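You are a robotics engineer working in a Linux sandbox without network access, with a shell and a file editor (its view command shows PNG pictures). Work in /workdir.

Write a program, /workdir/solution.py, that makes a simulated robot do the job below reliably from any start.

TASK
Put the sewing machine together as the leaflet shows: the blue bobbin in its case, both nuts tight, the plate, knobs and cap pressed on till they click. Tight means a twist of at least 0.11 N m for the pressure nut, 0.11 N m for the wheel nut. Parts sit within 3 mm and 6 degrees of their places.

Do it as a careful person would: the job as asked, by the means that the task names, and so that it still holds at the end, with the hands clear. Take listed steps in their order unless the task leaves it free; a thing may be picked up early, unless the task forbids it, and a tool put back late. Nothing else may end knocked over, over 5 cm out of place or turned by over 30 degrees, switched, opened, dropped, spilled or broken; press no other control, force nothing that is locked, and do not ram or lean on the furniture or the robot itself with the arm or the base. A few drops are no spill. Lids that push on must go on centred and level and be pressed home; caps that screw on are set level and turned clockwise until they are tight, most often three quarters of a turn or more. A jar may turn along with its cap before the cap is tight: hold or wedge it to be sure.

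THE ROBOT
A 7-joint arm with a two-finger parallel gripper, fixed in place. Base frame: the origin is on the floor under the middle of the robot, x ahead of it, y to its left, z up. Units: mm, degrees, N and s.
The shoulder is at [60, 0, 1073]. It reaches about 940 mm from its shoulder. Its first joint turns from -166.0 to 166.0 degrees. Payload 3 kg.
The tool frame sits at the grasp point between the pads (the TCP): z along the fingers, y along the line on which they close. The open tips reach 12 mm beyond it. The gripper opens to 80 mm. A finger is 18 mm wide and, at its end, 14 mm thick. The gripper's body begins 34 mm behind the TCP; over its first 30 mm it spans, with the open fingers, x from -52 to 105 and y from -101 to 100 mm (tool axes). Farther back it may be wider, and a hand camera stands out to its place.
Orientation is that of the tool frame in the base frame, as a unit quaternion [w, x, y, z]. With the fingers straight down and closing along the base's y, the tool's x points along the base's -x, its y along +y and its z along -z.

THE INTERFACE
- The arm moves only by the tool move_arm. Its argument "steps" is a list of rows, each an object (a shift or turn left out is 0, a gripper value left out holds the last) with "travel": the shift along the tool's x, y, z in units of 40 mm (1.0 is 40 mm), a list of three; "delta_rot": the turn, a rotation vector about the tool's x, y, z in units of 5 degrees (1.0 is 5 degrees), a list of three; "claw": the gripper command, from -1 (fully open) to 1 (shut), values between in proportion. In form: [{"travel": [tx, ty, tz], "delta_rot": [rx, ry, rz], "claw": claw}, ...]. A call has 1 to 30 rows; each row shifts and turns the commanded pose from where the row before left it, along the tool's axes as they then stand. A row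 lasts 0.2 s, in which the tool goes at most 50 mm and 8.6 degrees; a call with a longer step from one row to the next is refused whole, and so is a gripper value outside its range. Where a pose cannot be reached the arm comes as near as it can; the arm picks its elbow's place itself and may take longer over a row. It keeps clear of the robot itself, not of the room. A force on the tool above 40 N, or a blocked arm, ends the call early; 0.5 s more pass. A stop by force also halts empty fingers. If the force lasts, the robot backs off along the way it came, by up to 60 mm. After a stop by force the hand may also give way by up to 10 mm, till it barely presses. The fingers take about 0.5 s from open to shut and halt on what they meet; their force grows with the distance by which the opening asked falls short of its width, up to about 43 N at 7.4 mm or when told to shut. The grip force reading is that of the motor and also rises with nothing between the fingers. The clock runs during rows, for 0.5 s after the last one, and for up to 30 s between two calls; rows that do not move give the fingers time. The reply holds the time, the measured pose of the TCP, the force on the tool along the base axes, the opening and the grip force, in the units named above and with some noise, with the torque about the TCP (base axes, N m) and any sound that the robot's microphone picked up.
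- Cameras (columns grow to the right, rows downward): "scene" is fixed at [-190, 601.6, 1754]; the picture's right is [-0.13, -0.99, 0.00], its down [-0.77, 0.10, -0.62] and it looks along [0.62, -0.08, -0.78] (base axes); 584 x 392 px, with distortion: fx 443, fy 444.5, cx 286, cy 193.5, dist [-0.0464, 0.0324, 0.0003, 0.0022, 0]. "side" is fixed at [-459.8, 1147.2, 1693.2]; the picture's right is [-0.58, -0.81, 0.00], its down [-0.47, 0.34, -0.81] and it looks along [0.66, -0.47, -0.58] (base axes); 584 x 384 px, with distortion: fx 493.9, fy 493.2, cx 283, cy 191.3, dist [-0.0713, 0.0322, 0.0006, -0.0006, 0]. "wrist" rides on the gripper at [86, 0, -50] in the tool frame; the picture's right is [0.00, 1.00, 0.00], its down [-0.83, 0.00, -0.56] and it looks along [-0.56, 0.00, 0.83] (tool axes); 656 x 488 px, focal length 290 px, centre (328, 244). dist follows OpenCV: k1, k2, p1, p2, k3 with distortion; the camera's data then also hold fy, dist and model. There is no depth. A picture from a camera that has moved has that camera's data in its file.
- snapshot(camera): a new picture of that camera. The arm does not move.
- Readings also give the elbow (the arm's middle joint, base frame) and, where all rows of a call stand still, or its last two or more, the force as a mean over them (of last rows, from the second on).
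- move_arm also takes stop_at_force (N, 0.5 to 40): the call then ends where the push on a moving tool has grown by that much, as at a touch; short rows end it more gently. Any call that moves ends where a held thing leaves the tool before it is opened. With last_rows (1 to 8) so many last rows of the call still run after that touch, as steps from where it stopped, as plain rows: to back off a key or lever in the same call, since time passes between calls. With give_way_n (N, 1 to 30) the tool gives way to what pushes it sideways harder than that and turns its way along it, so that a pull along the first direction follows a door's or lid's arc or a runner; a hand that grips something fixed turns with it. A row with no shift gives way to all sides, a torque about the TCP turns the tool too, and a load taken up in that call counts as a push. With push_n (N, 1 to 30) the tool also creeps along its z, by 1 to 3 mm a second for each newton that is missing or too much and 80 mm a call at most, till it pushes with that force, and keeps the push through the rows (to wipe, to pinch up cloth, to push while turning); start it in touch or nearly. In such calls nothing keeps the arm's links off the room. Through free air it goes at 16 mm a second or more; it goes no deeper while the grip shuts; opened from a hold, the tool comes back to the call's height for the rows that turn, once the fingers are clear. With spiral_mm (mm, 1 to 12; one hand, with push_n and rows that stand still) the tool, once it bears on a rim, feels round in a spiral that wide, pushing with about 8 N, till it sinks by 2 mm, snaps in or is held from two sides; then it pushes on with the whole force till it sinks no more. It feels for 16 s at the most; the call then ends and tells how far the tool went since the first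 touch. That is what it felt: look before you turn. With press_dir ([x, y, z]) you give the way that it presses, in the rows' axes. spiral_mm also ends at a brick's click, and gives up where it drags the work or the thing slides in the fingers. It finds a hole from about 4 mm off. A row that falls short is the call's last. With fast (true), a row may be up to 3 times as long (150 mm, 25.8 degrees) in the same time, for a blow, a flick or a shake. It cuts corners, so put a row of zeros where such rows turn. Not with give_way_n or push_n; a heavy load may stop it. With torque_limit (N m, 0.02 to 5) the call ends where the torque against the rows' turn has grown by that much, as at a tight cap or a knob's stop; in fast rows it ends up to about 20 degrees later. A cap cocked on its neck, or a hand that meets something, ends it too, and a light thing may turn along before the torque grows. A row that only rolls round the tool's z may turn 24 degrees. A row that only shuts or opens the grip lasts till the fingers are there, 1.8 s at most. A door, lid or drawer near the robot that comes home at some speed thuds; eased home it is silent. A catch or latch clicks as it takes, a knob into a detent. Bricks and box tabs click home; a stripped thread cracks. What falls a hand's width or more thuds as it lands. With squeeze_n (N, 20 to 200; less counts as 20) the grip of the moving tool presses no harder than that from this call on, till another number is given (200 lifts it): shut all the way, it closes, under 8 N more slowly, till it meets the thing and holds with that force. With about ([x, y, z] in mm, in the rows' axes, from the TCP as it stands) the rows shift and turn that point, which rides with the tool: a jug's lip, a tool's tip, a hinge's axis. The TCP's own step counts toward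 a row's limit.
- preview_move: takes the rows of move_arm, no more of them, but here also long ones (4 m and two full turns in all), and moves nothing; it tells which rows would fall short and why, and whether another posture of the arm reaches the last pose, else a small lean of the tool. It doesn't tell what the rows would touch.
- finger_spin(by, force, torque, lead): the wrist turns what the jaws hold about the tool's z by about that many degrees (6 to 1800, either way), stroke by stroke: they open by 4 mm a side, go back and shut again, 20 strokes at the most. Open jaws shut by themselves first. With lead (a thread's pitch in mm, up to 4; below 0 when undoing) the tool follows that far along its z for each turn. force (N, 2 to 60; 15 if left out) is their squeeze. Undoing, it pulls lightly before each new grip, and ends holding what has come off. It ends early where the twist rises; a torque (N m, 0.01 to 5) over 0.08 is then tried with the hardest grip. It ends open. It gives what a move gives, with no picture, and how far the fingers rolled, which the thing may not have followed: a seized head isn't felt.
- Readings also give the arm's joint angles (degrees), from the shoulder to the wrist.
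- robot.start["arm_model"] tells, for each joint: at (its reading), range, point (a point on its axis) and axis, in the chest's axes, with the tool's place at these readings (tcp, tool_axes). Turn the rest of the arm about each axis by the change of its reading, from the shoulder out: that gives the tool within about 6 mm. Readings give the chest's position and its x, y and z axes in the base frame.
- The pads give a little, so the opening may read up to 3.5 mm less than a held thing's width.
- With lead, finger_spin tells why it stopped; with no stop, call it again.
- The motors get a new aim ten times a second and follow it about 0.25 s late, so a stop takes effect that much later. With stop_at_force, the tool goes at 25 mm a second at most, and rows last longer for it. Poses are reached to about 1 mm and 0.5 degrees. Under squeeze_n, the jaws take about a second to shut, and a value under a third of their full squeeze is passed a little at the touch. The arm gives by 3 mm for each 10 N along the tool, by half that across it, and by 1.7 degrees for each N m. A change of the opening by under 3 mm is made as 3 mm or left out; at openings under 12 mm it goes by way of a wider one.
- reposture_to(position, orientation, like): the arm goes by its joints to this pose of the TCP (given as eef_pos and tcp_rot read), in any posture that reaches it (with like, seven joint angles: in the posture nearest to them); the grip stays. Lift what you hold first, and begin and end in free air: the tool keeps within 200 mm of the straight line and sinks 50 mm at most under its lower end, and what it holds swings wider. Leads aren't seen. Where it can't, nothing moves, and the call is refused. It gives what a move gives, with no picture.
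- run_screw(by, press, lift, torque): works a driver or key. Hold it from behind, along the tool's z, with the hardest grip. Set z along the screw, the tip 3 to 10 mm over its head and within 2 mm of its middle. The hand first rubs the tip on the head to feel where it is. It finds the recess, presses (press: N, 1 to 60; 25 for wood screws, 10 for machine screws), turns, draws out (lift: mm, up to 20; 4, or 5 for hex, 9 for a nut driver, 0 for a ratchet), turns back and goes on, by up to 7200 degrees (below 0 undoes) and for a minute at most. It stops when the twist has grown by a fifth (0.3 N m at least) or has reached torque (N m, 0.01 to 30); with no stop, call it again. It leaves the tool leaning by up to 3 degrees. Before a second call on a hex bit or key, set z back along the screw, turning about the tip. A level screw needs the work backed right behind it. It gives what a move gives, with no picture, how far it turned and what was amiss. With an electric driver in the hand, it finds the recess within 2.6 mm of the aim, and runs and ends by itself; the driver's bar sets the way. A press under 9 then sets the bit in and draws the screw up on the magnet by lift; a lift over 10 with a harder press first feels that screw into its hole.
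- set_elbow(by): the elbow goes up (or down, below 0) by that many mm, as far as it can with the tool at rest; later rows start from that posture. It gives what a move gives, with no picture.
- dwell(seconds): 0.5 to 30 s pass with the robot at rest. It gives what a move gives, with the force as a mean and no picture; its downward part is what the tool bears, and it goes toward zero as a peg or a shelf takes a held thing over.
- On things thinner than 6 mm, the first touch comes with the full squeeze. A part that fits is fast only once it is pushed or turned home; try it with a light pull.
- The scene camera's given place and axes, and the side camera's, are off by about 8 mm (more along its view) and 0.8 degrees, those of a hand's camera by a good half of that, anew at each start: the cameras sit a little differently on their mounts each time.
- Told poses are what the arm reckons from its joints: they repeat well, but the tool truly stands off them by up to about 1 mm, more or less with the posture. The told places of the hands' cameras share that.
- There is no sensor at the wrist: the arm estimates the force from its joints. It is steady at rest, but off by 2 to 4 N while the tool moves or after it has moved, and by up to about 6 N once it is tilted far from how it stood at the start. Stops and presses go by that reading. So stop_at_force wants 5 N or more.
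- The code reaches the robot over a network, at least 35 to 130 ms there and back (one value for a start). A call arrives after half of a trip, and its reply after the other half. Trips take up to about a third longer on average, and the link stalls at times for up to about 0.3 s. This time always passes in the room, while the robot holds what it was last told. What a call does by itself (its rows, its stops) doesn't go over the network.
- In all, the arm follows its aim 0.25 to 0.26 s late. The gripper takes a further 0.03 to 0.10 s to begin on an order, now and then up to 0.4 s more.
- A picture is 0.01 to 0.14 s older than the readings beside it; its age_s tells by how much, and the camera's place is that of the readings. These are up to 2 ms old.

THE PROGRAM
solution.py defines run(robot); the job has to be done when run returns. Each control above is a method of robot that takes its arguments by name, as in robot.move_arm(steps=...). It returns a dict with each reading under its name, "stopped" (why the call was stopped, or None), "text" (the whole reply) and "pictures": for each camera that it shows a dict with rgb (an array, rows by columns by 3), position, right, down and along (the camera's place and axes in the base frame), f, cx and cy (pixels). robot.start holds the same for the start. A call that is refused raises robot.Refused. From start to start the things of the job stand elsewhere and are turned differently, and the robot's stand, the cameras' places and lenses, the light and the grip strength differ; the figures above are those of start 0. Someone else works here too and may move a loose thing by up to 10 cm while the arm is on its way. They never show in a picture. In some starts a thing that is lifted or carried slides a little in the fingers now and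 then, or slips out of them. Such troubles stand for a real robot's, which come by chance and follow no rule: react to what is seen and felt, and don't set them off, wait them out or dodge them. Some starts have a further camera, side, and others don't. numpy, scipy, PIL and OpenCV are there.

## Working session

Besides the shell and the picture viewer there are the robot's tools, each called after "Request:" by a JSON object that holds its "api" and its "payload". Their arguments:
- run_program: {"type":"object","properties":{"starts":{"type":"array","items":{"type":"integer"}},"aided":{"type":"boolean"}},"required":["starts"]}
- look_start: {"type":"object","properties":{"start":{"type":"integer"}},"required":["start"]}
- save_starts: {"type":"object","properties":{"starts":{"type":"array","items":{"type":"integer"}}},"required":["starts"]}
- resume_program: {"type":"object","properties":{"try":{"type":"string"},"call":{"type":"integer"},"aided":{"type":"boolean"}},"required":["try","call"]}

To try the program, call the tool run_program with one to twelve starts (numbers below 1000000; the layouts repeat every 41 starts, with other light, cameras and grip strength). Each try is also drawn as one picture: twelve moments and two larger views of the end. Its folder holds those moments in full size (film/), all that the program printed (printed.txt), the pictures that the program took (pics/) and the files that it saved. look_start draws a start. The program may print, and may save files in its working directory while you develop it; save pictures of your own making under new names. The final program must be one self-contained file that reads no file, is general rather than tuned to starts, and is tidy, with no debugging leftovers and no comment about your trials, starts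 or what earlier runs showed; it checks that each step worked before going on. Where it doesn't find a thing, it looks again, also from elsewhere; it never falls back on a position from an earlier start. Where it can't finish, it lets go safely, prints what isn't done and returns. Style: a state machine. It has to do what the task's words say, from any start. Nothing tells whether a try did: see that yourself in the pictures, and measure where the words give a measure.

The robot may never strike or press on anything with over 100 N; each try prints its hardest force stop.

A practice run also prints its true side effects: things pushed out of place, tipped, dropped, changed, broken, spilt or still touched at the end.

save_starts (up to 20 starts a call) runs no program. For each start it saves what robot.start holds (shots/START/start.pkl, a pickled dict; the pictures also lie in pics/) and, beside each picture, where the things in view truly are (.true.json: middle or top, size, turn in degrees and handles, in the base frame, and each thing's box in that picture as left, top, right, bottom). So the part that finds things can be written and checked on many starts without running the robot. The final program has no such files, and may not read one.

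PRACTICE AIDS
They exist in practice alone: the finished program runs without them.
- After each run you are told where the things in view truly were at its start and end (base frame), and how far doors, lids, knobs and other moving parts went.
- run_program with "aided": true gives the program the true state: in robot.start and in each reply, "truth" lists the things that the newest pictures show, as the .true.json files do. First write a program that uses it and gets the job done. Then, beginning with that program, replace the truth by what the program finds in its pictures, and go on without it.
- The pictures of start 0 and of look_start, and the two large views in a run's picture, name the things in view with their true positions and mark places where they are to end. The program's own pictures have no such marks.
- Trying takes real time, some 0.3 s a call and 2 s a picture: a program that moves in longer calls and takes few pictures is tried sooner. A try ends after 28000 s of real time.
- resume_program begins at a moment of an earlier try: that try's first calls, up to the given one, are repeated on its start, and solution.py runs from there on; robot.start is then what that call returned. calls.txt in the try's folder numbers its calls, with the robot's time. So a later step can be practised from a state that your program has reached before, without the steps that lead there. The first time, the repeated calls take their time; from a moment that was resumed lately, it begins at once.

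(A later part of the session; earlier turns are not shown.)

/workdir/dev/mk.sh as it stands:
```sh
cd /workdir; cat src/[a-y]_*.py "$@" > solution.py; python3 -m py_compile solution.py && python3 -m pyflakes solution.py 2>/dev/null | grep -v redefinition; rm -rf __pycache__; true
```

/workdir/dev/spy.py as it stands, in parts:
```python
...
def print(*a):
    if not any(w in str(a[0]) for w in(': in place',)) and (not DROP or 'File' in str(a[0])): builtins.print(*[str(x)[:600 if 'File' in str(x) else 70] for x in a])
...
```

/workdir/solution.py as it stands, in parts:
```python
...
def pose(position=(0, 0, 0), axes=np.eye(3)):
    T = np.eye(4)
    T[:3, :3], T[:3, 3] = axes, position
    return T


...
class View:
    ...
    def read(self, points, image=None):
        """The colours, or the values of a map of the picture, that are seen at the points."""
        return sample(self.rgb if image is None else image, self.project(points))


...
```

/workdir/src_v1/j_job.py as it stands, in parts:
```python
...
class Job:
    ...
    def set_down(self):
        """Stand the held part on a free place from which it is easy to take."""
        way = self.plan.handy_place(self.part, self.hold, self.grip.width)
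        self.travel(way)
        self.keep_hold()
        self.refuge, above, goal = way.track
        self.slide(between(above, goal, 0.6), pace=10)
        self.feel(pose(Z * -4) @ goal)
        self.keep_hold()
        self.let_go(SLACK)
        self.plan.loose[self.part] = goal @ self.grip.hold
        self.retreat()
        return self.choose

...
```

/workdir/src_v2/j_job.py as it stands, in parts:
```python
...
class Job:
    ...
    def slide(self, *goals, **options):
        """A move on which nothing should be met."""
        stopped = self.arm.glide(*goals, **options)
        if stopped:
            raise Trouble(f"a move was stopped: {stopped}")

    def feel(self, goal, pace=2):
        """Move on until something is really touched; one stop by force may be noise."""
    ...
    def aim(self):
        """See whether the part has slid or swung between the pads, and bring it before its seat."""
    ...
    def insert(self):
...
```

```bash
cd /workdir; cat src/j_job.py
```

```text
# ---------------------------------------------------------------- the job

# Where the camera stands, what it looks at, and which way is up in its picture.
OVERVIEW = (0, -120, 540), (0, -30, 0), (0, -1, 0)
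FRONT_LEFT = (-110, -215, 340), (-30, -20, 60), (0, 1, 0)
FRONT_RIGHT = (130, -215, 340), (40, -20, 60), (0, 1, 0)
SURVEY = (
    ((-190, -110, 420), (-170, -30, 0), (-1, -0.3, 0)),
    FRONT_LEFT,
    FRONT_RIGHT,
    ((220, -100, 420), (190, -20, 0), (1, -0.3, 0)),
    ((30, -10, 440), (10, -20, 0), (0, 1, 0)),
    ((20, -200, 340), (20, -60, 55), (0, -1, 0)),
)
BEHIND = (
    ((-160, 110, 430), (-120, 120, 0), (0, 1, 0)),
    ((180, 110, 430), (160, 120, 0), (0, 1, 0)),
)
SWINGS = (30, -30, 0, 60, -60)  # of the first joint, to look for the machine
TOUCH = 8.0         # N, clear of the noise in the force reading
PRESS = 33.0        # N, at most, to make a part click
TIGHT = 0.18        # N m, with a margin over what the task asks
TIGHT_ENOUGH = 0.14  # N m, once a nut has had more turns than its thread is long
ATTEMPTS = 10       # for one part, before the job is given up


class Job:
    """The state machine: each state is a method that returns the next state, or None at the end."""

    def __init__(self, robot):
        self.robot = robot
        self.arm = Arm(robot)
        self.lens = Lens(robot.start["pictures"]["wrist"], self.arm.tool)
        self.plan = Planner(self.arm)
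        self.located = False    # whether the arm works in the machine's frame
        self.surveyed = []      # the views of the survey
        self.part = None        # the part being worked on
        self.grip = None
        self.hold = None        # its pose in the tool's frame, while it hangs in the fingers
        self.line = None        # its seat, turned and shifted to where it is being put on
        self.caught = False     # whether a thread or a click has taken it
        self.refuge = None      # a free pose to back off to, while the hand is close to something
        self.fastened = set()
        self.last_seen = {}
        self.attempts = Counter()

    def run(self):
        state = self.find_machine
        while state:
            try:
                state = state()
            except (Trouble, self.robot.Refused) as trouble:
                state = self.after_setback(trouble)

    def after_setback(self, trouble):
        print(f"{self.part.name if self.part else 'machine'}: {trouble}")
        self.attempts[self.part] += 1
        return self.give_up if self.attempts[self.part] > ATTEMPTS + 3 else self.back_off

    # ------------------------------------------------------------ what is known

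    @property
    def to_do(self):
        return [part for part in PARTS if part not in self.plan.mounted]

    @property
    def missing(self):
        return [part for part in self.to_do if part not in self.plan.loose]

    @property
    def screens(self):
        return SCREENS + self.plan.solids(but=self.part)

    def holding(self):
        return self.hold is not None and -4 < self.arm.opening - self.grip.width < 2

    def keep_hold(self):
        if not self.holding():
            raise Trouble("it is not in the fingers")

    def height(self):
        """How far the held part is over its seat."""
        return (inv(self.line) @ self.arm.tool @ self.hold)[2, 3]

    def over_seat(self, height, angle=0.0):
        """The tool pose that has the held part on its axis, that high and turned by that angle."""
        return self.line @ pose(Z * height) @ turn(Z * angle) @ inv(self.hold)

    def line_up(self, tool):
        """Take the line along which the part goes on from where it is at this tool pose."""
        local = inv(self.part.seat) @ tool @ self.hold
        self.line = self.part.seat @ pose(local[:3, 3] * (1, 1, 0)) @ turn(Z * np.degrees(np.arctan2(local[1, 0], local[0, 0])))

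    def take_off_map(self, part):
        T = self.plan.loose.pop(part)
        self.last_seen[part] = T[:3, 3]
        return T

    def forget_the_moved(self, view):
        """Drop from the map the parts on the table whose places the view shows bare."""
        for part, T in list(self.plan.loose.items()):
            middle = carry(T, part.middle)
            points = middle * (1, 1, 0) + CIRCLE * 0.6 * min(part.radius, 25, 5 + part.height / 2) + Z * 2
            odd = oddness([view], points, SCREENS + self.plan.solids(but=part))
            if not supports(middle, BED_HEIGHT, 0) and middle[2] < BED_HEIGHT and (odd < 0.5).mean() > 0.7:
                self.take_off_map(part)

    # ------------------------------------------------------------ looking

    def snap(self):
        self.arm.send([{}])
        picture = self.robot.snapshot(camera="wrist")["pictures"]["wrist"]
        return self.lens.settle(View(picture, np.array(self.arm.reading["eef_pos"]), self.arm.opening), self.arm.origin)

    def look(self, eye, target, up):
        """A list with the view from this outlook; empty if the camera cannot get there."""
        rolls = np.array([0, 20, -20, 45, -45, 90, -90, 180])
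        ahead = unit(np.subtract(target, eye))
        tracks = [[self.lens.tool_for(eye, target, carry(turn(ahead * roll), up))] for roll in rolls]
        way = self.plan.best_way(tracks, np.vstack([HAND, fingers(80)]), self.plan.obstacles() + [TABLE], 20, np.abs(rolls) / 12)
        if not way:
            return []
        self.travel(way)
        view = self.snap()
        view.earlier = next((earlier for earlier in self.surveyed if norm(earlier.eye - view.eye) < 15), None)
        return [view]

    def look_round(self, target):
        """Up to three close views of a place, from well apart."""
        views, screens = [], SCREENS + self.plan.solids()
        bearings = sorted(CIRCLE[::2], key=lambda out: out @ (target - self.arm.kinematics.shoulder))
        for away, out in product((190, 270, 380), bearings):
            sight = unit(out + Z * 1.3)
            eye = target + sight * away
            fresh = len(views) < 3 and all(unit(view.eye - target) @ sight < 0.8 for view in views)
            if fresh and not any(solid.hides(eye, target + sight * 15) for solid in screens):
                views += self.look(eye, target, out)
        return views

    def examine(self, place, radius):
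        """Look closely at something that is not on the map, and put it there if it is one of the parts."""
        views = self.look_round(place + Z * 8)
        score, part, T = identify(views, place, radius, self.to_do, self.missing, SCREENS + self.plan.solids())
        if score > 0.33:
            self.plan.loose[part] = T

    def in_seat(self, part, views, highest):
        """How far over its seat the views show a part, or None if they do not."""
        T, score = fit_outline(views, part, part.seat @ pose(Z * highest / 2), (1, 1, highest / 2 + 4, 0, 0, 0))
        return (inv(part.seat) @ T)[2, 3] if score > (0.52 if part is BLUE_BOBBIN else 0.36) else None

    # ------------------------------------------------------------ small moves

    def travel(self, way):
        self.arm.travel(way.track[0], way.joints, self.plan.obstacles() + [TABLE])

    def slide(self, *goals, **options):
        """A move on which nothing should be met."""
        stopped = self.arm.glide(*goals, **options)
        if stopped:
            raise Trouble(f"a move was stopped: {stopped}")

    def feel(self, goal, pace=2):
        """Move on until something is really touched; one stop by force may be noise."""
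        for _ in range(5):
            before = self.arm.tool[:3, 3]
            stopped = self.arm.glide(goal, pace=pace, stop_at_force=TOUCH)
            if not stopped or norm(self.arm.tool[:3, 3] - before) < 1.2 or self.arm.opening < 3:
                return
            pace = 2

    def feel_for_hole(self):
        along = -self.part.seat[:3, 2] @ self.arm.tool[:3, :3]
        self.arm.send([{}] * 3, push_n=10, spiral_mm=4, press_dir=along.tolist())
        self.arm.aim = self.arm.tool
        self.keep_hold()
        self.line_up(self.arm.tool)

    def let_go(self, room):
        self.arm.open_to(self.grip.width + room)
        self.hold = None
        self.arm.unload()

    def retreat(self):
        if self.refuge is not None:
            self.slide(self.refuge, pace=10)
            self.refuge = None

    # ------------------------------------------------------------ states: finding things

    def spot(self, views):
        """The machine's rough pose in the base frame."""
        shoulder = carry(self.arm.origin, self.arm.kinematics.shoulder)
        score, origin = max((spot_machine(view, shoulder) for view in views), key=lambda spot: spot[0], default=(0, None))
        if score < 0.4:
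            raise Trouble("it is not seen")
        return origin

    def find_machine(self):
        """Spot the machine in the first pictures; after a setback, swing the arm aside and take new ones."""
        pictures = self.robot.start["pictures"]
        if self.attempts[None] > len(SWINGS):
            return self.report
        if self.attempts[None]:
            q = np.array([SWINGS[self.attempts[None] - 1], *self.robot.start["joint angles"][1:]])
            self.arm.travel(self.arm.kinematics.forward(q)[0], q, self.plan.obstacles() if self.located else [])
            pictures = {camera: self.robot.snapshot(camera=camera)["pictures"][camera] for camera in pictures}
        self.arm.work_in(self.spot(map(View, pictures.values())))
        self.located = True
        return self.survey

    def survey(self):
        """Measure the camera's mount and the machine's pose, and map the parts round it."""
        views = self.look(*OVERVIEW)
        rough = self.spot([self.lens.settle(view, np.eye(4)) for view in views])
        self.arm.work_in(calibrate(views, self.lens, rough))
        for outlook in SURVEY:
            views += self.look(*outlook)
        self.arm.work_in(calibrate(views, self.lens, self.arm.origin))
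        self.plan.loose, self.surveyed = find_parts(views, self.to_do, SCREENS), views
        return self.search

    def search(self):
        """Look for the parts that are not on the map, first round the place where one was last seen."""
        if not self.missing:
            return self.choose
        near = self.last_seen.get(self.missing[0], np.zeros(3)) * (1, 1, 0)
        toward = unit((self.arm.kinematics.shoulder - near) * (1, 1, 0))
        outlooks = [(near + carry(turn(Z * angle), toward) * 120 + Z * 350, near, -toward) for angle in (0, 70, -70)]
        views, examined = [], []
        for outlook in (*outlooks, *SURVEY, *BEHIND, OVERVIEW):
            for view in self.look(*outlook):
                views.append(view)
                self.forget_the_moved(view)
                for place, radius in suspects(views[-2:], self.missing, SCREENS + self.plan.solids(margin=5)):
                    if all(norm(place - other) > 10 for other in examined):
                        examined.append(place)
                        self.examine(place, radius)
                    if not self.missing:
                        return self.choose
        return self.search_seat if self.to_do[0] in self.missing else self.choose

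    def search_seat(self):
        """The next part is not lying about: it may be on its post."""
        part = self.to_do[0]
        height = self.in_seat(part, self.look_round(carry(part.seat, Z * (part.height + 8))), part.entry)
        if height is not None and height < 3 and (part in self.fastened or part.fixing in ("drop", "slide")):
            self.plan.mounted.append(part)
        elif height is not None:
            self.plan.loose[part] = part.seat @ pose(Z * height)
        return self.search if part in self.plan.mounted else self.choose

    def choose(self):
        """The next part of the leaflet and the grip to take it by, or a part that has to be moved first."""
        if not self.to_do or self.attempts[self.to_do[0]] > ATTEMPTS:
            return self.finish
        self.part = self.to_do[0]
        if self.part in self.missing:
            self.attempts[self.part] += 2
            raise Trouble("it is not found")
        if self.part is WHEEL and self.choose_aside(self.plan.shut_in_by_wheel()):
            return self.approach
        self.grip = self.plan.next_grip(self.part)
        if self.grip or self.choose_aside(self.plan.neighbours(self.part)):
            return self.approach
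        self.take_off_map(self.part)
        self.attempts[self.part] += 2
        raise Trouble("the hand cannot get at it")

    def choose_aside(self, parts):
        """Choose the first of the parts that can be taken, to move it out of the way."""
        for part in parts:
            grip = self.attempts[part] < ATTEMPTS / 2 and self.plan.any_grip(part, self.plan.loose[part], self.plan.obstacles(part))
            if grip:
                self.part, self.grip = part, grip
                return True
        return False

    # ------------------------------------------------------------ states: taking a part

    def approach(self):
        part, grip, expected = self.part, self.grip, self.plan.loose[self.part]
        self.travel(grip.way)
        self.arm.open_to(grip.opening)
        view = self.snap()
        self.forget_the_moved(view)
        freedom = (0, 0, 2, 0, 0, 0) if on_its_axis(part, expected) else level_freedom(part, expected, 7)
        T, score = fit_outline([view], part, expected, freedom, self.screens)
        if score < 0.3 and part in self.plan.loose:
            self.take_off_map(part)
        if part in self.missing:
            raise Trouble("it is no longer where it was")
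        self.plan.loose[part] = T
        grip.way.track = T @ inv(expected) @ grip.way.track
        return self.grasp

    def grasp(self):
        self.refuge, above, goal = self.grip.way.track
        self.slide(above, pace=15)
        self.feel(goal, pace=5)
        part, T = self.part, self.take_off_map(self.part)
        if (self.arm.tool[:3, 3] - goal[:3, 3]) @ unit(above[:3, 3] - goal[:3, 3]) > 2:
            raise Trouble("the fingers met something on their way to it")
        if fit_outline([self.snap()], part, T, level_freedom(part, T, 3, 0), self.screens)[1] < 0.25:
            raise Trouble("it is not between the fingers")
        self.arm.shut()
        self.hold, self.caught = self.grip.hold, False
        self.keep_hold()
        self.arm.load, self.arm.lever = balls_of(part, self.hold), self.hold[:3, 0] * (part is WHEEL)
        if on_its_axis(part, T):
            self.line_up(goal)
            return self.insert
        return self.lift

    def lift(self):
        self.slide(self.refuge, pace=8)
        self.refuge = None
        self.keep_hold()
        return self.bring if self.grip.mount else self.set_down

    def set_down(self):
        """Put the held part on a free place from which it is easy to take."""
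        self.attempts[self.part] += 1
        way = self.plan.handy_place(self.part, self.hold, self.grip)
        self.travel(way)
        self.keep_hold()
        self.refuge, _, goal = way.track
        self.feel(pose(Z * -6) @ goal, pace=5)
        self.keep_hold()
        self.let_go(SLACK)
        self.last_seen[self.part] = goal[:3, 3]
        self.retreat()
        return self.search

    # ------------------------------------------------------------ states: mounting it

    def bring(self):
        self.travel(self.grip.mount)
        self.keep_hold()
        self.line_up(self.grip.mount.track[0])
        return self.aim

    def aim(self):
        """See whether the part has slid or swung between the pads, and bring it before its seat."""
        part, view = self.part, self.snap()
        expected, level = view.tool @ self.hold, abs(part.seat[2, 2]) < 0.5
        _, as_taken = fit_outline([view], part, expected, (1, 0, 1, 0, 0, 0))
        T, score = fit_outline([view], part, expected, (7 * level, 0, 10, 0, 9 * level, 0), step=1.2)
        if score > as_taken + (0.07 if level else -0.01):
            self.hold = between(self.hold, inv(view.tool) @ T, 0.8 if level else 1)
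        slid = inv(self.grip.hold) @ self.hold
        if max(score, as_taken) < 0.25:
            raise Trouble("it does not sit right in the fingers")
        if part.fixing == "screw" and max(abs(slid[0, 3]), abs(slid[2, 3]) / 2, norm(turn_of(slid)) / 2) > 2:
            raise Trouble("it has slid too far in the fingers to be turned")
        self.refuge = self.over_seat(part.entry + STANDOFF)
        self.slide(self.over_seat(part.entry + 7), pace=12)
        return self.insert

    def insert(self):
        part = self.part
        self.arm.sounds.clear()
        for attempt in range(3):
            if attempt:
                self.feel_for_hole()
            self.feel(self.over_seat(part.rest if part.fixing == "drop" else min(part.rest, self.height()) - 5))
            self.keep_hold()
            if self.height() < part.rest + 3:
                return {"click": self.press, "screw": self.screw}.get(part.fixing, self.release)
        raise Trouble(f"it stops {self.height() - part.rest:.0f} mm short")

    def clicked(self):
        """Whether the last sound of a catch was that of one taking."""
        return [sound for sound in self.arm.sounds if sound in ("snap", "pop")][-1:] == ["snap"]

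    def press(self):
        for attempt in range(3):
            if attempt:
                self.slide(self.over_seat(self.height() + 4), pace=2)
                self.feel(self.over_seat(-6))
                self.feel_for_hole()
            if not self.clicked():
                self.arm.glide(self.over_seat(self.height() - 14), pace=1, stop_at_force=PRESS)
            self.caught = self.clicked()
            self.slide(self.over_seat(self.height()), pace=2)
            if self.clicked():
                self.fastened.add(self.part)
                return self.release
            self.keep_hold()
        raise Trouble("it does not click")

    def screw(self):
        self.slide(self.over_seat(self.height() - 0.7), pace=1)
        self.caught = True
        return self.spin if is_axial(self.grip.hold) else self.stroke

    def spin(self):
        """Run the nut down with the wrist, till the twist asked for is met twice in a row near the thread's end."""
        pitch, height, posture = PITCHES[self.part], self.height(), self.arm.joints
        thread = min(height, self.part.rest) / pitch
        top, bottom = self.over_seat(height + 0.7), self.over_seat(max(height + 0.7 - self.part.rest, 0))
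        turns, stops = 0.0, 0
        for _ in range(14):
            reply = self.robot.finger_spin(by=540, force=15, torque=TIGHT if turns < thread + 3 else TIGHT_ENOUGH, lead=pitch)
            turns += reply["fingers rolled"] / 360
            stops = stops + 1 if "twist" in str(self.arm.note(reply)) and turns > thread - 2 else 0
            self.arm.reposture(between(top, bottom, min(turns / max(thread, 1), 1)), posture)
            if stops == 2:
                self.fastened.add(self.part)
                return self.release
        raise Trouble("it does not come tight")

    def stroke(self):
        """Turn the nut by swinging a leaning hand round its axis, till the fingers slip on it under the twist."""
        pitch, height, axis = PITCHES[self.part], self.height() - 0.7, self.part.seat[:3, 2]
        swing = norm(turn_of(inv(self.grip.mount.track[2]) @ self.grip.mount.track[-1]))
        angle, posture, twists = 0.0, None, []
        while height > -5 * pitch:
            readings = []
            for end in np.linspace(angle, -swing, 4)[1:]:
                helix = [self.over_seat(max(height + (a - angle) / 360 * pitch, -0.3), a) for a in np.linspace(angle, end, 5)[1:]]
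                self.slide(*helix, swing=8)
                height, angle = height + (end - angle) / 360 * pitch, end
                lever = (self.arm.tool[:3, 3] - self.part.seat[:3, 3]) / 1000
                readings.append((self.arm.torque + np.cross(lever, self.arm.force)) @ axis)
            twists.append(np.mean(readings))
            self.arm.open_to(self.part.width + 8)
            twist = np.mean(twists[-4:]) - np.mean(twists[:15]) * (len(twists) > 19)
            if height < 0 and len(twists) >= 4 and twist > (TIGHT if height > -2 * pitch else TIGHT_ENOUGH):
                self.fastened.add(self.part)
                return self.release
            self.slide(*[self.over_seat(max(height, -0.3), a) for a in np.linspace(-swing, swing, 13)[1:]], swing=8)
            angle, posture = swing, self.arm.joints if posture is None else posture
            self.arm.reposture(self.over_seat(max(height, -0.3), angle), posture)
            self.arm.shut(24)
            self.keep_hold()
        raise Trouble("it does not come tight")

    def release(self):
        self.let_go(5 if self.part.fixing == "drop" else 8)
        self.last_seen[self.part] = self.part.seat[:3, 3]
        self.refuge = pose(self.part.seat[:3, 2] * (self.part.entry + STANDOFF)) @ self.arm.aim
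        self.retreat()
        return self.verify

    def verify(self):
        """See that the part sits in its place, and whether the machine has shifted."""
        part = self.part
        self.plan.loose[part] = part.seat
        views = [self.snap()]
        self.arm.open_to(60)
        views += self.look(*(FRONT_LEFT if part.seat[0, 3] < 50 else FRONT_RIGHT))
        self.take_off_map(part)
        shift = machine_in(views[-1])
        if shift is not None and norm(carry(shift, DIAMONDS) - DIAMONDS, axis=1).max() > 1:
            self.plan.loose = {other: inv(shift) @ T for other, T in self.plan.loose.items()}
            self.arm.work_in(self.arm.origin @ shift)
            views = [self.lens.settle(view, self.arm.origin) for view in views]
        self.forget_the_moved(views[-1])
        height = self.in_seat(part, views, 4)
        if height is None or abs(height) > 3:
            raise Trouble("it is not seen in its place")
        self.plan.mounted.append(part)
        print(f"{part.name}: in place")
        return self.search

    # ------------------------------------------------------------ states: setbacks and the end

    def back_off(self):
        """Get clear, with the part if it is still free in the fingers."""
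        if self.holding() and not self.caught:
            self.retreat()
            return self.set_down
        if self.hold is not None:
            self.last_seen[self.part] = self.arm.tool[:3, 3]
            self.let_go(8)
        self.retreat()
        return self.search if self.part else self.find_machine

    def give_up(self):
        """Lower what the hand still holds till it rests on something, let go, and lift the hand."""
        with suppress(Trouble, self.robot.Refused):
            if self.holding() and not self.caught:
                self.refuge = self.arm.aim
                self.feel(pose(-Z * self.arm.aim[2, 3]) @ self.arm.aim, pace=5)
            if self.hold is not None:
                self.let_go(8)
            self.retreat()
        return self.report

    def finish(self):
        self.look(*OVERVIEW)
        return self.report

    def report(self):
        print("Not done: " + ", ".join(part.name for part in self.to_do) if self.to_do else "The machine is put together.")


def run(robot):
    Job(robot).run()
```

```bash
cd /workdir; cat dev/spy.py dev/drop.py dev/lib.py dev/sp.sh dev/triples.py dev/t7.py
```

```text
# ---- development only
import pickle, traceback, time
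np.set_printoptions(suppress=True,precision=2,linewidth=220)
STATES=('find_machine','survey','search','search_seat','choose','approach','grasp','lift','set_down','bring','aim','insert','press','spin','stroke','release','verify','back_off','give_up','finish')
DROP={}
_identify=identify
def identify(views,place,radius,parts,missing,screens):
    r=_identify(views,place,radius,parts,missing,screens)
    if r[1] and (r[0]>.22 or parts is not missing):
        c,tilt=SPY.true(r[1]); m=carry(r[2],r[1].middle)
        SPY.say('     ',('suspect' if parts is missing else 'EXAMINED'),r[1].name,len(views),'v r%.0f'%radius,'%.2f'%r[0],m.round(),slant_of(r[2]),'true',c.round(),tilt)
    return r
class Spy(Job):
    def __init__(s,robot):
        global SPY; SPY=s
        s.log=[]; s.truth={}; s.state=''; s.calls=0; s.lines=[]; s.trace=[]; s.t_lift=0; s.dropped=Counter(); s.skipped=[]; s.info=''
        s.rng=np.random.default_rng(int(abs(robot.start['pictures']['wrist']['rgb'].astype(int).sum())))
        Job.__init__(s,Tap(robot,s))
    def say(s,*a): s.lines.append(' '.join(str(x) for x in a))
    def snap(s):
        v=Job.snap(s); d=s.robot.last
        s.log.append(dict(name=s.state+(' '+s.part.name if s.part else ''),pic={k:x for k,x in d['pictures']['wrist'].items() if k!='rgb'},tcp=v.tcp,opening=v.opening,aim=s.arm.aim,truth=d.get('truth'),origin=s.arm.origin,hold=s.hold,loose={p.name:T for p,T in s.plan.loose.items()},mounted=[p.name for p in s.plan.mounted],call=s.calls))
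        for t in d.get('truth') or []:
            o=s.truth.get(t['name']); s.truth[t['name']]=t
            if o and (norm(np.subtract(o['centre'],t['centre']))>2.5 or abs(o['tilt']-t['tilt'])>5) and not (s.part and t['name']==s.part.name and s.state in('aim','verify')):
                s.say('   !moved',t['name'],carry(inv(s.arm.origin),o['centre']).round(),'->',carry(inv(s.arm.origin),t['centre']).round(),'tilt',t['tilt'],'in',s.state)
        return v
    def true(s,p): t=s.truth.get(p.name); return (carry(inv(s.arm.origin),t['centre']),t['tilt']) if t else (np.zeros(3),-1)
    def in_seat(s,part,views,highest):
        h=Job.in_seat(s,part,views,highest); T,sc=fit_outline(views,part,part.seat@pose(Z*highest/2),(1,1,highest/2+4,0,0,0)); c,tilt=s.true(part)
        s.info=f'{(inv(part.seat)@T)[:3,3]} {sc:.2f} {len(views)}v true {carry(inv(part.seat),c)-part.middle} {tilt}'; return h
    def after_setback(s,t):
        s.say('   TROUBLE',s.state,str(t)[:110],s.arm.reading['time']); return Job.after_setback(s,t)
    def drop(s):
        s.dropped[s.part]+=1; s.say('   FORCED DROP',s.part.name,'at',s.arm.tool[:3,3].round(),'tilt %.0f'%np.degrees(np.arccos((s.arm.tool@s.hold)[2,2].clip(-1,1))))
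        s.arm.open_to(s.grip.width+5); s.arm.send([{}]*3); s.arm.shut(); raise Trouble('forced drop')
    def bring(s):
        if s.dropped[s.part]<DROP.get(s.part.name,0):
            r=[s.arm.joints,*s.arm.route(s.grip.mount.joints,s.plan.obstacles()+[TABLE])]
            q=np.vstack([np.linspace(a,b,int(np.abs(a-b).max()/3)+4) for a,b in zip(r,r[1:])]); k=min(int(s.rng.uniform(0,1.25)*len(q)),len(q)-1)
            s.arm.travel(s.arm.kinematics.forward(q[k])[0],q[k],s.plan.obstacles()+[TABLE]); s.drop()
        return Job.bring(s)
    def finish(s):
        if DROP and s.to_do:
            p=s.to_do[0]; s.say('   SKIP',p.name,*s.true(p)); s.skipped.append(p.name); s.plan.loose.pop(p,None); s.plan.mounted.append(p); return s.search
        return Job.finish(s)
    def run(s):
        for n in STATES:
            if hasattr(s,n): setattr(s,n,s.wrap(n,getattr(s,n)))
        try: Job.run(s)
        except Exception: print(traceback.format_exc()[-600:])
        finally: s.save()
        if s.skipped: builtins.print('skipped',s.skipped)
    def save(s):
        open('spy.txt','w').write('\n'.join(s.lines)+'\n')
        pickle.dump(dict(log=s.log,trace=s.trace,origin=s.arm.origin,error=s.lens.error,mount=s.lens.mount),open('log.pkl','wb'))
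    def wrap(s,n,f):
        def g():
            s.state=n; H=s.hold; t0=s.arm.reading['time']
            if n=='lift': s.t_lift=t0
            try: return f()
            finally:
                o=''
                if n=='survey': o=f'{s.arm.origin[:3,3]} found {len(s.plan.loose)}'
                if n=='search' and s.arm.reading['time']>t0: o=f'took {s.arm.reading["time"]-t0:.0f} missing {[p.name for p in s.missing]}'
                if n=='choose' and s.grip: o=f'lean {np.degrees(np.arccos(np.clip(-s.grip.hold[2,2],-1,1))):.0f} {"direct" if s.grip.mount else "ASIDE %.0f"%s.grip.slant} cost {s.grip.way.cost:.1f}'
                if n=='grasp': o=f'w{s.arm.opening} g{s.arm.reading["gripper_force"]}'
                if n=='aim' and s.hold is not None:
                    c,tilt=s.true(s.part); tr=carry(inv(s.log[-1]['aim']@H),c)-s.part.middle; est=carry(inv(H)@s.hold,s.part.middle)-s.part.middle
                    s.say('   SLID' if (tilt>=0 and norm(tr)>2) or norm(est)>2 else '   hold',s.part.name,'t%.0f'%(t0-s.t_lift),'est',est,turn_of(inv(H)@s.hold)[1].round(),'true',tr,tilt)
                if n in('insert','press') and s.hold is not None: o=f'h{s.height():.1f} F{s.arm.force@s.part.seat[:3,:3]} off{(inv(s.part.seat)@s.line)[:2,3]}'
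                if n in('verify','search_seat'): o=s.info
                if len(o) or n in('set_down','back_off','spin','stroke','give_up'): s.say(f'#{s.calls} {n} {s.part.name if s.part else ""}',o)
        return g
class Tap:
    def __init__(s,robot,spy): s.r=robot; s.spy=spy; s.start=robot.start; s.Refused=robot.Refused
    def __getattr__(s,n):
        def f(**k):
            t0=s.spy.arm.reading['time']
            try: s.last=d=getattr(s.r,n)(**k)
            except s.Refused as e:
                s.spy.say('   REFUSED',n,s.spy.state,str(e)[:200],s.spy.arm.joints,np.round(k.get('like',0))); raise
            s.spy.calls+=1
            s.spy.trace.append((s.spy.calls,s.spy.state,s.spy.part.name if s.spy.part else '',n,{x:k[x] for x in k if x!='steps'},len(k.get('steps',())),{x:d[x] for x in d if x not in('pictures','truth','text')}))
            if 'left the tool' in str(d.get('stopped')): s.spy.say('   SLIP',s.spy.part.name,'carried %.1f..%.1f s'%(t0-s.spy.t_lift,d['time']-s.spy.t_lift),'at',carry(inv(s.spy.arm.origin),d['eef_pos']).round())
            if d.get('heard') or (d.get('stopped') and 'as much as was asked' not in d['stopped']) or 'spiral_mm' in k:
                s.spy.say(f'   #{s.spy.calls} {s.spy.state} {n}',d.get('heard') or '',(d.get('stopped') or '')[:110],{x:d[x] for x in d if x not in ('stops so far','time','eef_pos','tcp_rot','ft_force','mean force','ft_torque','gripper_force','joint angles','elbow','chest position','chest axes',"joints allow a turn about the tool's z of",'text','stopped','pictures','truth','taken','heard','grip_width')})
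            return d
        return f
import builtins
def print(*a):
    if not any(w in str(a[0]) for w in(': in place',)) and (not DROP or 'File' in str(a[0])): builtins.print(*[str(x)[:600 if 'File' in str(x) else 70] for x in a])
def run(robot): Spy(robot).run()
DROP={p.name:1 for p in PARTS}
import glob as _g, sys, pickle, json, time
for _f in sorted(_g.glob('/workdir/src/[a-y]_*.py')): exec(compile(open(_f).read(),_f,'exec'))
sys.path.insert(0,'/workdir/dev'); from mont import mont
exec(open('/workdir/dev/truthlay.py').read())
np.set_printoptions(suppress=True,precision=2,linewidth=200)
class Lazy:
    def __init__(s,run,D,lens): s.run=run; s.D=D; s.lens=lens; s.log=D['log']; s.files=sorted((f for f in _g.glob(f'/workdir/runs/{run}/pics/*_wrist.png') if '/000_' not in f),key=lambda f:int(f.split('/')[-1].split('_')[0]))
    def __len__(s): return len(s.log)
    def __getitem__(s,k):
        if isinstance(k,slice): return [s[i] for i in range(len(s))[k]]
        l=s.log[k]; pic=dict(l['pic'])
        if not isinstance(pic.get('rgb'),np.ndarray): pic['rgb']=cv2.imread(s.files[k])[...,::-1]
        v=s.lens.settle(View(pic,l['tcp'],l['opening']),s.D['origin']); v.name=l['name']; v.log=l; v.k=k; return v
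def load(run):
    D=pickle.load(open(f'/workdir/runs/{run}/log.pkl','rb'))
    lens=Lens.__new__(Lens); lens.mount=D['mount']; lens.error=D['error']
    return D,lens,Lazy(run,D,lens)
BY={p.name:p for p in PARTS}
def u8(x): return np.clip(x,0,255).astype(np.uint8)
def crop(v,P,half,size=300):
    c=v.project(P); r=half*290/norm(P-v.eye); g=np.linspace(-r,r,size); gx,gy=np.meshgrid(g,g)
    im=u8(cv2.remap(v.rgb,(gx+c[0]).astype(np.float32),(gy+c[1]).astype(np.float32),cv2.INTER_CUBIC))
    return im,(lambda uv:(uv-c+r)*(size-1)/(2*r))
def show(v,p,T,solids=(),size=300,zoom=1.4):
    im,f=crop(v,carry(T,Z*p.height/2),max(p.radius,p.height/2)*zoom+3,size)
    pts,_=outline(p,carry(inv(T),v.eye)); W=carry(T,pts); W=W[v.sees(W,solids)]
    for u in f(v.project(W)): cv2.circle(im,(int(round(u[0])),int(round(u[1]))),1,(255,0,255),-1)
    return im
def truth_of(D,first=True):
    th={}
    for l in D['log']:
        if first and l['name']!='survey': continue
        for t in l.get('truth') or []: th[t['name']]=t
    out={}
    for p in PARTS:
        if p.name in th:
            t=th[p.name]; T=inv(D['origin'])@pose(t['centre'])@turn(Z*t['yaw']); T[2,3]=0; out[p]=T
    return out
#!/bin/sh
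# notable lines of the spy logs
for d in "$@"; do echo "== $d"; grep -v "choose.* direct\|^#[0-9]* \(grasp\|insert\|press\|verify\|spin\|survey\|back_off\)\|^   hold\|press move_arm snap\|finger_spin\|forced drop\|${X:-qqq}" $d/spy.txt | sed 's/; the commanded pose.*{/ {/; s/; the commanded pose.*one//; s/np.float64//; s/array//; s/\. / /g; s/\.\]/]/g; s/  */ /g; s/ {}//' | cut -c1-150 | head -${N:-25}; done
exec(open('/workdir/dev/lib.py').read())
import re
out=[]
for r in sys.argv[1:]:
    D,lens,V=load(r); P=[]
    for l in D['log']:
        v=View(dict(l['pic'],rgb=np.zeros((1,1,3))),l['tcp']); P.append(lens.settle(v,D['origin']).pose)
    G=[];k=7
    while k<len(P)-2:
        A=sum(np.eye(3)-np.outer(T[:3,2],T[:3,2]) for T in P[k:k+3]); b=sum((np.eye(3)-np.outer(T[:3,2],T[:3,2]))@T[:3,3] for T in P[k:k+3]); c=np.linalg.lstsq(A,b,rcond=None)[0]
        if all(norm(np.cross(c-T[:3,3],T[:3,2]))<3 and abs(T[2,2]+.793)<.02 for T in P[k:k+3]) and np.linalg.cond(A)<30: G.append((k,c)); k+=3
        else: k+=1
    E=[]
    for l in open(f'/workdir/runs/{r}/spy.txt'):
        m=re.match(r' +EXAMINED (.*) (\d) v r(\d+) (\S+) \[(.*)\] (\d+) true \[(.*)\] (-?\d+)',l)
        if m and m[2]=='3': E.append((m[1],float(m[3]),float(m[4]),np.array(m[5].split(),float),int(m[6]),np.array(m[7].split(),float),int(m[8])))
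    j=0;n=0
    for e in E:
        for i in range(j,min(j+6,len(G))):
            if norm((G[i][1]-e[3])[:2])<40:
                k,c=G[i]; j=i+1; n+=1; out.append(dict(run=r,k=k,place=np.array([*c[:2],0 if c[2]<35 else 55]),radius=e[1],name=e[0],score=e[2],slant=e[4],true=e[5],tilt=e[6],pos=norm((e[5]-c)[:2])<28)); break
    print(r,len(G),len(E),n)
pickle.dump(out,open('/workdir/dev/tri.pkl','wb'))
seen=set()
for o in out:
    key=(o['run'],o['name'],tuple(o['true']),o['tilt'],tuple((o['place']/6).round()))
    if o['pos'] and key not in seen and (o['tilt'] or o['slant']):
        seen.add(key); print(o['run'][-2:],o['k'],o['name'],'r',o['radius'],o['score'],o['slant'],o['tilt'],(o['true']-o['place'])[:2].round())
print(sum(not o['pos'] for o in out),[(o['name'],o['score'],o['slant'],*o['place'].round().astype(int).tolist()) for o in out if not o['pos'] and o['score']>.33][:40])
exec(open('/workdir/dev/lib.py').read())
class R:
    def __init__(s,st): s.start=st
rng=[int(a) for a in sys.argv[1:]]
for s in rng:
    st,M,loose=layout(s); A=Arm(R(st)); A.work_in(M); P=Planner(A); P.loose=dict(loose); out=f'{s:2d}'; t=time.time()
    def stage(p):
        g=P.any_grip(p,P.loose[p],P.obstacles(p)); o=''
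        if not g: return f' [{p.name}: NO GRIP]'
        G=g.way.track[-1]; o+=f' [{p.name} w{g.width:.0f}/{g.opening:.0f} z{G[2,3]:.0f} lean{np.degrees(np.arccos(-G[2,2])):.0f} tilt{np.degrees(np.arcsin(G[2,1])):.0f} c{g.way.cost:.1f}'
        try: w,T=P.handy_place(p,g)
        except Trouble: return o+' NO PLACE]'
        P.loose[p]=T; return o+f' ->{P.loose[p][:2,3].round()}]'
    for p in PARTS:
        if p is WHEEL:
            for q in P.shut_in_by_wheel(): out+=' early'+stage(q)
        if p in P.loose:
            g=P.direct_grip(p,P.loose[p],P.obstacles(p))
            if not g: out+=stage(p); g=P.direct_grip(p,P.loose[p],P.obstacles(p))
            if g:
                out+=f' {np.degrees(np.arccos(-g.hold[2,2])):.0f}:{g.way.cost:.0f}'
                if p is WHEEL: w=P.seat_way(p,g.hold); out+=f'(g{(w.track[0]@g.hold)[2,0]:.1f} c{w.cost:.0f})'
            del P.loose[p]
        P.mounted.append(p)
    print(out,f't{time.time()-t:.0f}',flush=True)
```

```bash
cd /workdir; python3 - <<'E'
import re
s=open('src/j_job.py').read()
s=s.replace("""        self.refuge, _, goal = way.track
        self.feel(pose(Z * -6) @ goal, pace=5)
""","""        self.refuge, above, goal = way.track
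        self.slide(above, pace=10)
        self.feel(pose(Z * -6) @ goal)
""")
s=s.replace("self.feel(pose(-Z * self.arm.aim[2, 3]) @ self.arm.aim, pace=5)","self.feel(pose(-Z * self.arm.aim[2, 3]) @ self.arm.aim)")
open('src/j_job.py','w').write(s)
E
sh dev/mk.sh; wc solution.py
```

```text
 1829 11257 88151 solution.py
```

Request:
{"api": "run_program", "payload": {"starts": [1,2,6,8]}}

```text
start 1: the program ran to its end; ended at 2415 s after 1424 calls; force stops 0; side effects: none; picture: runs/027_start1/film.png
truly, at the start (base frame, mm): bobbin case middle [345.0, 381.0, 738.0], turned -127.0 degrees; wound bobbin middle [370.0, 590.0, 736.0], turned 156.0 degrees; presser spring middle [278.0, 668.0, 740.0], turned 91.0 degrees; hand wheel middle [843.0, 118.0, 748.0], turned -38.0 degrees; thread reel middle [650.0, -33.0, 752.0], turned 141.0 degrees; empty bobbin middle [268.0, 467.0, 736.0], turned 41.0 degrees; cover plate middle [232.0, 629.0, 738.0], turned 53.0 degrees; pressure nut middle [225.0, 718.0, 737.0], turned 31.0 degrees; tension knob middle [578.0, 168.0, 740.0], turned -57.0 degrees; stitch knob middle [405.0, 226.0, 741.0], turned 99.0 degrees; wheel nut middle [670.0, 94.0, 738.0], turned 120.0 degrees; reel cap middle [802.0, 253.0, 737.0], turned 154.0 degrees
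truly, at the end (base frame, mm): bobbin case middle [428.0, 509.0, 773.0], turned 174.0 degrees; wound bobbin middle [428.0, 509.0, 775.0], turned 141.0 degrees; presser spring middle [494.0, 470.0, 972.0], turned 90.0 degrees; hand wheel middle [672.0, 283.0, 930.0], turned 45.0 degrees; thread reel middle [650.0, -33.0, 752.0], turned 141.0 degrees; empty bobbin middle [268.0, 467.0, 736.0], turned 41.0 degrees; cover plate middle [428.0, 510.0, 790.0], turned -45.0 degrees; pressure nut middle [493.0, 470.0, 989.0], turned 12.0 degrees; tension knob middle [464.0, 437.0, 895.0], turned -45.0 degrees; stitch knob middle [592.0, 296.0, 855.0], turned -45.0 degrees; wheel nut middle [691.0, 264.0, 930.0], turned -134.0 degrees; reel cap middle [693.0, 161.0, 737.0], turned 169.0 degrees; sewing machine middle [544.0, 410.0, 872.0], turned -45.0 degrees
bobbin case: in place
wound bobbin: in place
cover plate: in place
presser spring: in place
pressure nut: in place
stitch knob: in place
tension knob: in place
hand wheel: the arm was stopped on its way: the held thing left the tool; the commanded pose is now the measured one
hand wheel: in place
wheel nut: it does not come tight
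wheel nut: the hand cannot get at it
wheel nut: the hand cannot get at it
wheel nut: the hand cannot get at it
wheel nut: the hand cannot get at it
Not done: wheel nut, empty bobbin, thread reel, reel cap

start 2: the program ran to its end; ended at 2098 s after 1246 calls; force stops 0; side effects: none; picture: runs/027_start2/film.png
truly, at the start (base frame, mm): bobbin case middle [285.0, 640.0, 738.0], turned 154.0 degrees; wound bobbin middle [125.0, 578.0, 736.0], turned 34.0 degrees; presser spring middle [338.0, 437.0, 740.0], turned -29.0 degrees; hand wheel middle [659.0, 158.0, 748.0], turned -47.0 degrees; thread reel middle [396.0, 390.0, 752.0], turned 70.0 degrees; empty bobbin middle [252.0, 584.0, 736.0], turned -144.0 degrees; cover plate middle [103.0, 664.0, 738.0], turned 140.0 degrees; pressure nut middle [304.0, 512.0, 737.0], turned -162.0 degrees; tension knob middle [200.0, 564.0, 740.0], turned -69.0 degrees; stitch knob middle [342.0, 349.0, 741.0], turned 45.0 degrees; wheel nut middle [515.0, 275.0, 738.0], turned -87.0 degrees; reel cap middle [754.0, 374.0, 737.0], turned -147.0 degrees
truly, at the end (base frame, mm): bobbin case middle [393.0, 616.0, 773.0], turned 139.0 degrees; wound bobbin middle [392.0, 615.0, 775.0], turned -11.0 degrees; presser spring middle [459.0, 577.0, 972.0], turned -29.0 degrees; hand wheel middle [637.0, 389.0, 930.0], turned 45.0 degrees; thread reel middle [396.0, 390.0, 752.0], turned 70.0 degrees; empty bobbin middle [252.0, 584.0, 736.0], turned -144.0 degrees; cover plate middle [392.0, 616.0, 790.0], turned -45.0 degrees; pressure nut middle [458.0, 576.0, 989.0], turned -178.0 degrees; tension knob middle [429.0, 543.0, 895.0], turned -45.0 degrees; stitch knob middle [557.0, 402.0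, 855.0], turned -45.0 degrees; wheel nut middle [655.0, 370.0, 930.0], turned 45.0 degrees; reel cap middle [754.0, 374.0, 737.0], turned -147.0 degrees; sewing machine middle [509.0, 516.0, 872.0], turned -45.0 degrees
bobbin case: in place
wound bobbin: in place
cover plate: in place
presser spring: in place
pressure nut: in place
stitch knob: in place
tension knob: in place
hand wheel: in place
wheel nut: it is no longer where it was
wheel nut: it does not come tight
wheel nut: the hand cannot get at it
wheel nut: it is no longer where it was
wheel nut: the hand cannot get at it
wheel nut: it is no longer where it was
wheel nut: the hand cannot get at it
Not done: wheel nut, empty bobbin, thread reel, reel cap

start 6: the program ran to its end; ended at 993 s after 477 calls; force stops 0; side effects: none; picture: runs/027_start6/film.png
truly, at the start (base frame, mm): bobbin case middle [223.0, 501.0, 738.0], turned -30.0 degrees; wound bobbin middle [295.0, 476.0, 736.0], turned -56.0 degrees; presser spring middle [304.0, 797.0, 740.0], turned -61.0 degrees; hand wheel middle [741.0, 302.0, 748.0], turned -77.0 degrees; thread reel middle [700.0, 48.0, 752.0], turned 82.0 degrees; empty bobbin middle [112.0, 608.0, 736.0], turned 75.0 degrees; cover plate middle [222.0, 628.0, 738.0], turned -101.0 degrees; pressure nut middle [310.0, 411.0, 737.0], turned 18.0 degrees; tension knob middle [218.0, 429.0, 740.0], turned 125.0 degrees; stitch knob middle [454.0, 232.0, 741.0], turned 103.0 degrees; wheel nut middle [604.0, 194.0, 738.0], turned 81.0 degrees; reel cap middle [384.0, 262.0, 737.0], turned 146.0 degrees
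truly, at the end (base frame, mm): bobbin case middle [357.0, 580.0, 773.0], turned -75.0 degrees; wound bobbin middle [358.0, 580.0, 775.0], turned -118.0 degrees; presser spring middle [423.0, 541.0, 972.0], turned -121.0 degrees; hand wheel middle [601.0, 354.0, 930.0], turned -135.0 degrees; thread reel middle [491.0, 463.0, 980.0], turned 112.0 degrees; empty bobbin middle [557.0, 398.0, 976.0], turned 15.0 degrees; cover plate middle [357.0, 581.0, 790.0], turned -45.0 degrees; pressure nut middle [423.0, 540.0, 989.0], turned 5.0 degrees; tension knob middle [393.0, 508.0, 895.0], turned 135.0 degrees; stitch knob middle [522.0, 366.0, 855.0], turned -45.0 degrees; wheel nut middle [620.0, 335.0, 930.0], turned 45.0 degrees; reel cap middle [491.0, 463.0, 1010.0], turned 176.0 degrees; sewing machine middle [474.0, 481.0, 872.0], turned -45.0 degrees
bobbin case: in place
wound bobbin: in place
cover plate: in place
presser spring: in place
pressure nut: in place
stitch knob: in place
tension knob: in place
hand wheel: in place
wheel nut: in place
empty bobbin: in place
thread reel: in place
reel cap: in place
The machine is put together.

start 8: the program ran to its end; ended at 1267 s after 712 calls; force stops 2, the hardest at 42 N; side effects: none; picture: runs/027_start8/film.png
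truly, at the start (base frame, mm): bobbin case middle [410.0, 321.0, 738.0], turned -12.0 degrees; wound bobbin middle [338.0, 621.0, 736.0], turned -72.0 degrees; presser spring middle [471.0, 184.0, 740.0], turned -120.0 degrees; hand wheel middle [804.0, 131.0, 748.0], turned 68.0 degrees; thread reel middle [450.0, 232.0, 752.0], turned 179.0 degrees; empty bobbin middle [252.0, 715.0, 736.0], turned 113.0 degrees; cover plate middle [241.0, 488.0, 738.0], turned -120.0 degrees; pressure nut middle [288.0, 418.0, 737.0], turned -126.0 degrees; tension knob middle [614.0, 42.0, 740.0], turned -99.0 degrees; stitch knob middle [577.0, 150.0, 741.0], turned 107.0 degrees; wheel nut middle [712.0, -49.0, 738.0], turned -91.0 degrees; reel cap middle [675.0, 177.0, 737.0], turned 129.0 degrees; sewing machine middle [544.0, 410.0, 872.0], turned -45.0 degrees
truly, at the end (base frame, mm): bobbin case middle [428.0, 510.0, 773.0], turned -60.0 degrees; wound bobbin middle [428.0, 510.0, 775.0], turned -93.0 degrees; presser spring middle [493.0, 469.0, 972.0], turned -90.0 degrees; hand wheel middle [804.0, 131.0, 748.0], turned 68.0 degrees; thread reel middle [450.0, 232.0, 752.0], turned 179.0 degrees; empty bobbin middle [252.0, 715.0, 736.0], turned 113.0 degrees; cover plate middle [428.0, 510.0, 790.0], turned 135.0 degrees; pressure nut middle [494.0, 470.0, 989.0], turned 98.0 degrees; tension knob middle [614.0, 42.0, 740.0], turned -99.0 degrees; stitch knob middle [577.0, 150.0, 741.0], turned 107.0 degrees; wheel nut middle [712.0, -49.0, 738.0], turned -91.0 degrees; reel cap middle [675.0, 177.0, 737.0], turned 129.0 degrees; sewing machine middle [544.0, 410.0, 872.0], turned -45.0 degrees
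bobbin case: in place
wound bobbin: in place
cover plate: it does not click
cover plate: a move was stopped: stopped in row 5: the held thing left the tool; the commanded pose is now the measured one
cover plate: in place
presser spring: a move was stopped: stopped in row 5: the held thing left the tool; the commanded pose is now the measured one
presser spring: it is no longer where it was
presser spring: in place
pressure nut: in place
stitch knob: it is not between the fingers
stitch knob: it is not between the fingers
stitch knob: it is not between the fingers
stitch knob: it is not between the fingers
stitch knob: it is not between the fingers
stitch knob: it is not between the fingers
stitch knob: it is not between the fingers
stitch knob: it is not between the fingers
stitch knob: it is not between the fingers
stitch knob: it is not between the fingers
stitch knob: it is not between the fingers
Not done: stitch knob, tension knob, hand wheel, wheel nut, empty bobbin, thread reel, reel cap
```

```bash
cd /workdir; ls runs/027_start1 | head; for s in 1 2 8; do ls runs/027_start$s/pics | wc -l; done; sed -n '1,3p' runs/027_start1/calls.txt; grep -c finger_spin runs/027_start[12]/calls.txt; df -h /workdir | tail -1
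```

```text
calls.txt
film
film.png
pics
printed.txt
solution.py
390
314
302
1 2.2 s reposture_to
2 4.3 s reposture_to
3 5.8 s move_arm
runs/027_start1/calls.txt:6
runs/027_start2/calls.txt:6
/dev/vda        252G  5.0G   77G   7% /
```

View /workdir/runs/027_start1/film.png

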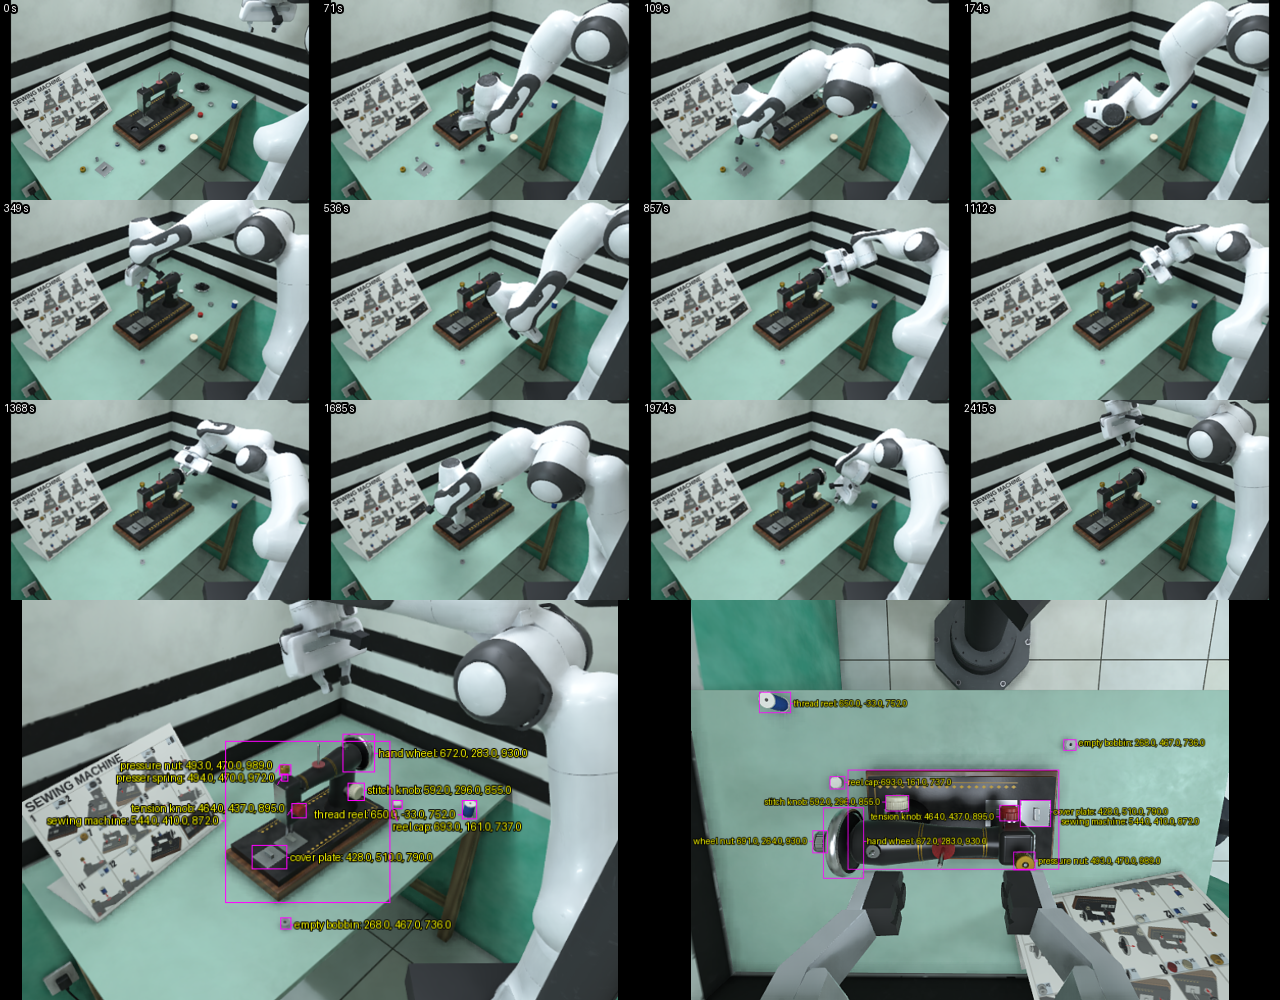

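```bash
cd /workdir; ls runs/027_start8/pics | tail -12; cat dev/mont.py; python3 - <<'E'
import sys,glob,cv2
sys.path.insert(0,'dev'); from mont import mont
f=sorted(glob.glob('runs/027_start8/pics/*_wrist.png'),key=lambda f:int(f.split('/')[-1].split('_')[0]))
print(len(f))
ims=[cv2.imread(x)[...,::-1].copy() for x in f[-9:-1]]
import numpy as np
cv2.imwrite('/tmp/a.png',np.vstack([np.hstack([cv2.resize(i,None,fx=.6,fy=.6) for i in ims[k:k+4]]) for k in (0,4)])[...,::-1])
E
```

```text
744_wrist.json
744_wrist.png
750_wrist.json
750_wrist.png
755_wrist.json
755_wrist.png
758_wrist.json
758_wrist.png
762_wrist.json
762_wrist.png
768_wrist.json
768_wrist.png
import pickle,sys
from PIL import Image, ImageDraw
def mont(ims,cols,scale=1,labels=None,out='/tmp/a.png'):
    ims=[Image.fromarray(i) if not isinstance(i,Image.Image) else i for i in ims]
    W=int(max(i.size[0] for i in ims)*scale);H=int(max(i.size[1] for i in ims)*scale)
    M=Image.new('RGB',(W*cols,H*((len(ims)+cols-1)//cols))); D=ImageDraw.Draw(M)
    for k,i in enumerate(ims):
        M.paste(i.resize((int(i.size[0]*scale),int(i.size[1]*scale)),Image.BICUBIC),((k%cols)*W,(k//cols)*H))
        if labels: D.text(((k%cols)*W+3,(k//cols)*H+3),str(labels[k]),fill=(255,255,0))
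    M.save(out)
149
```

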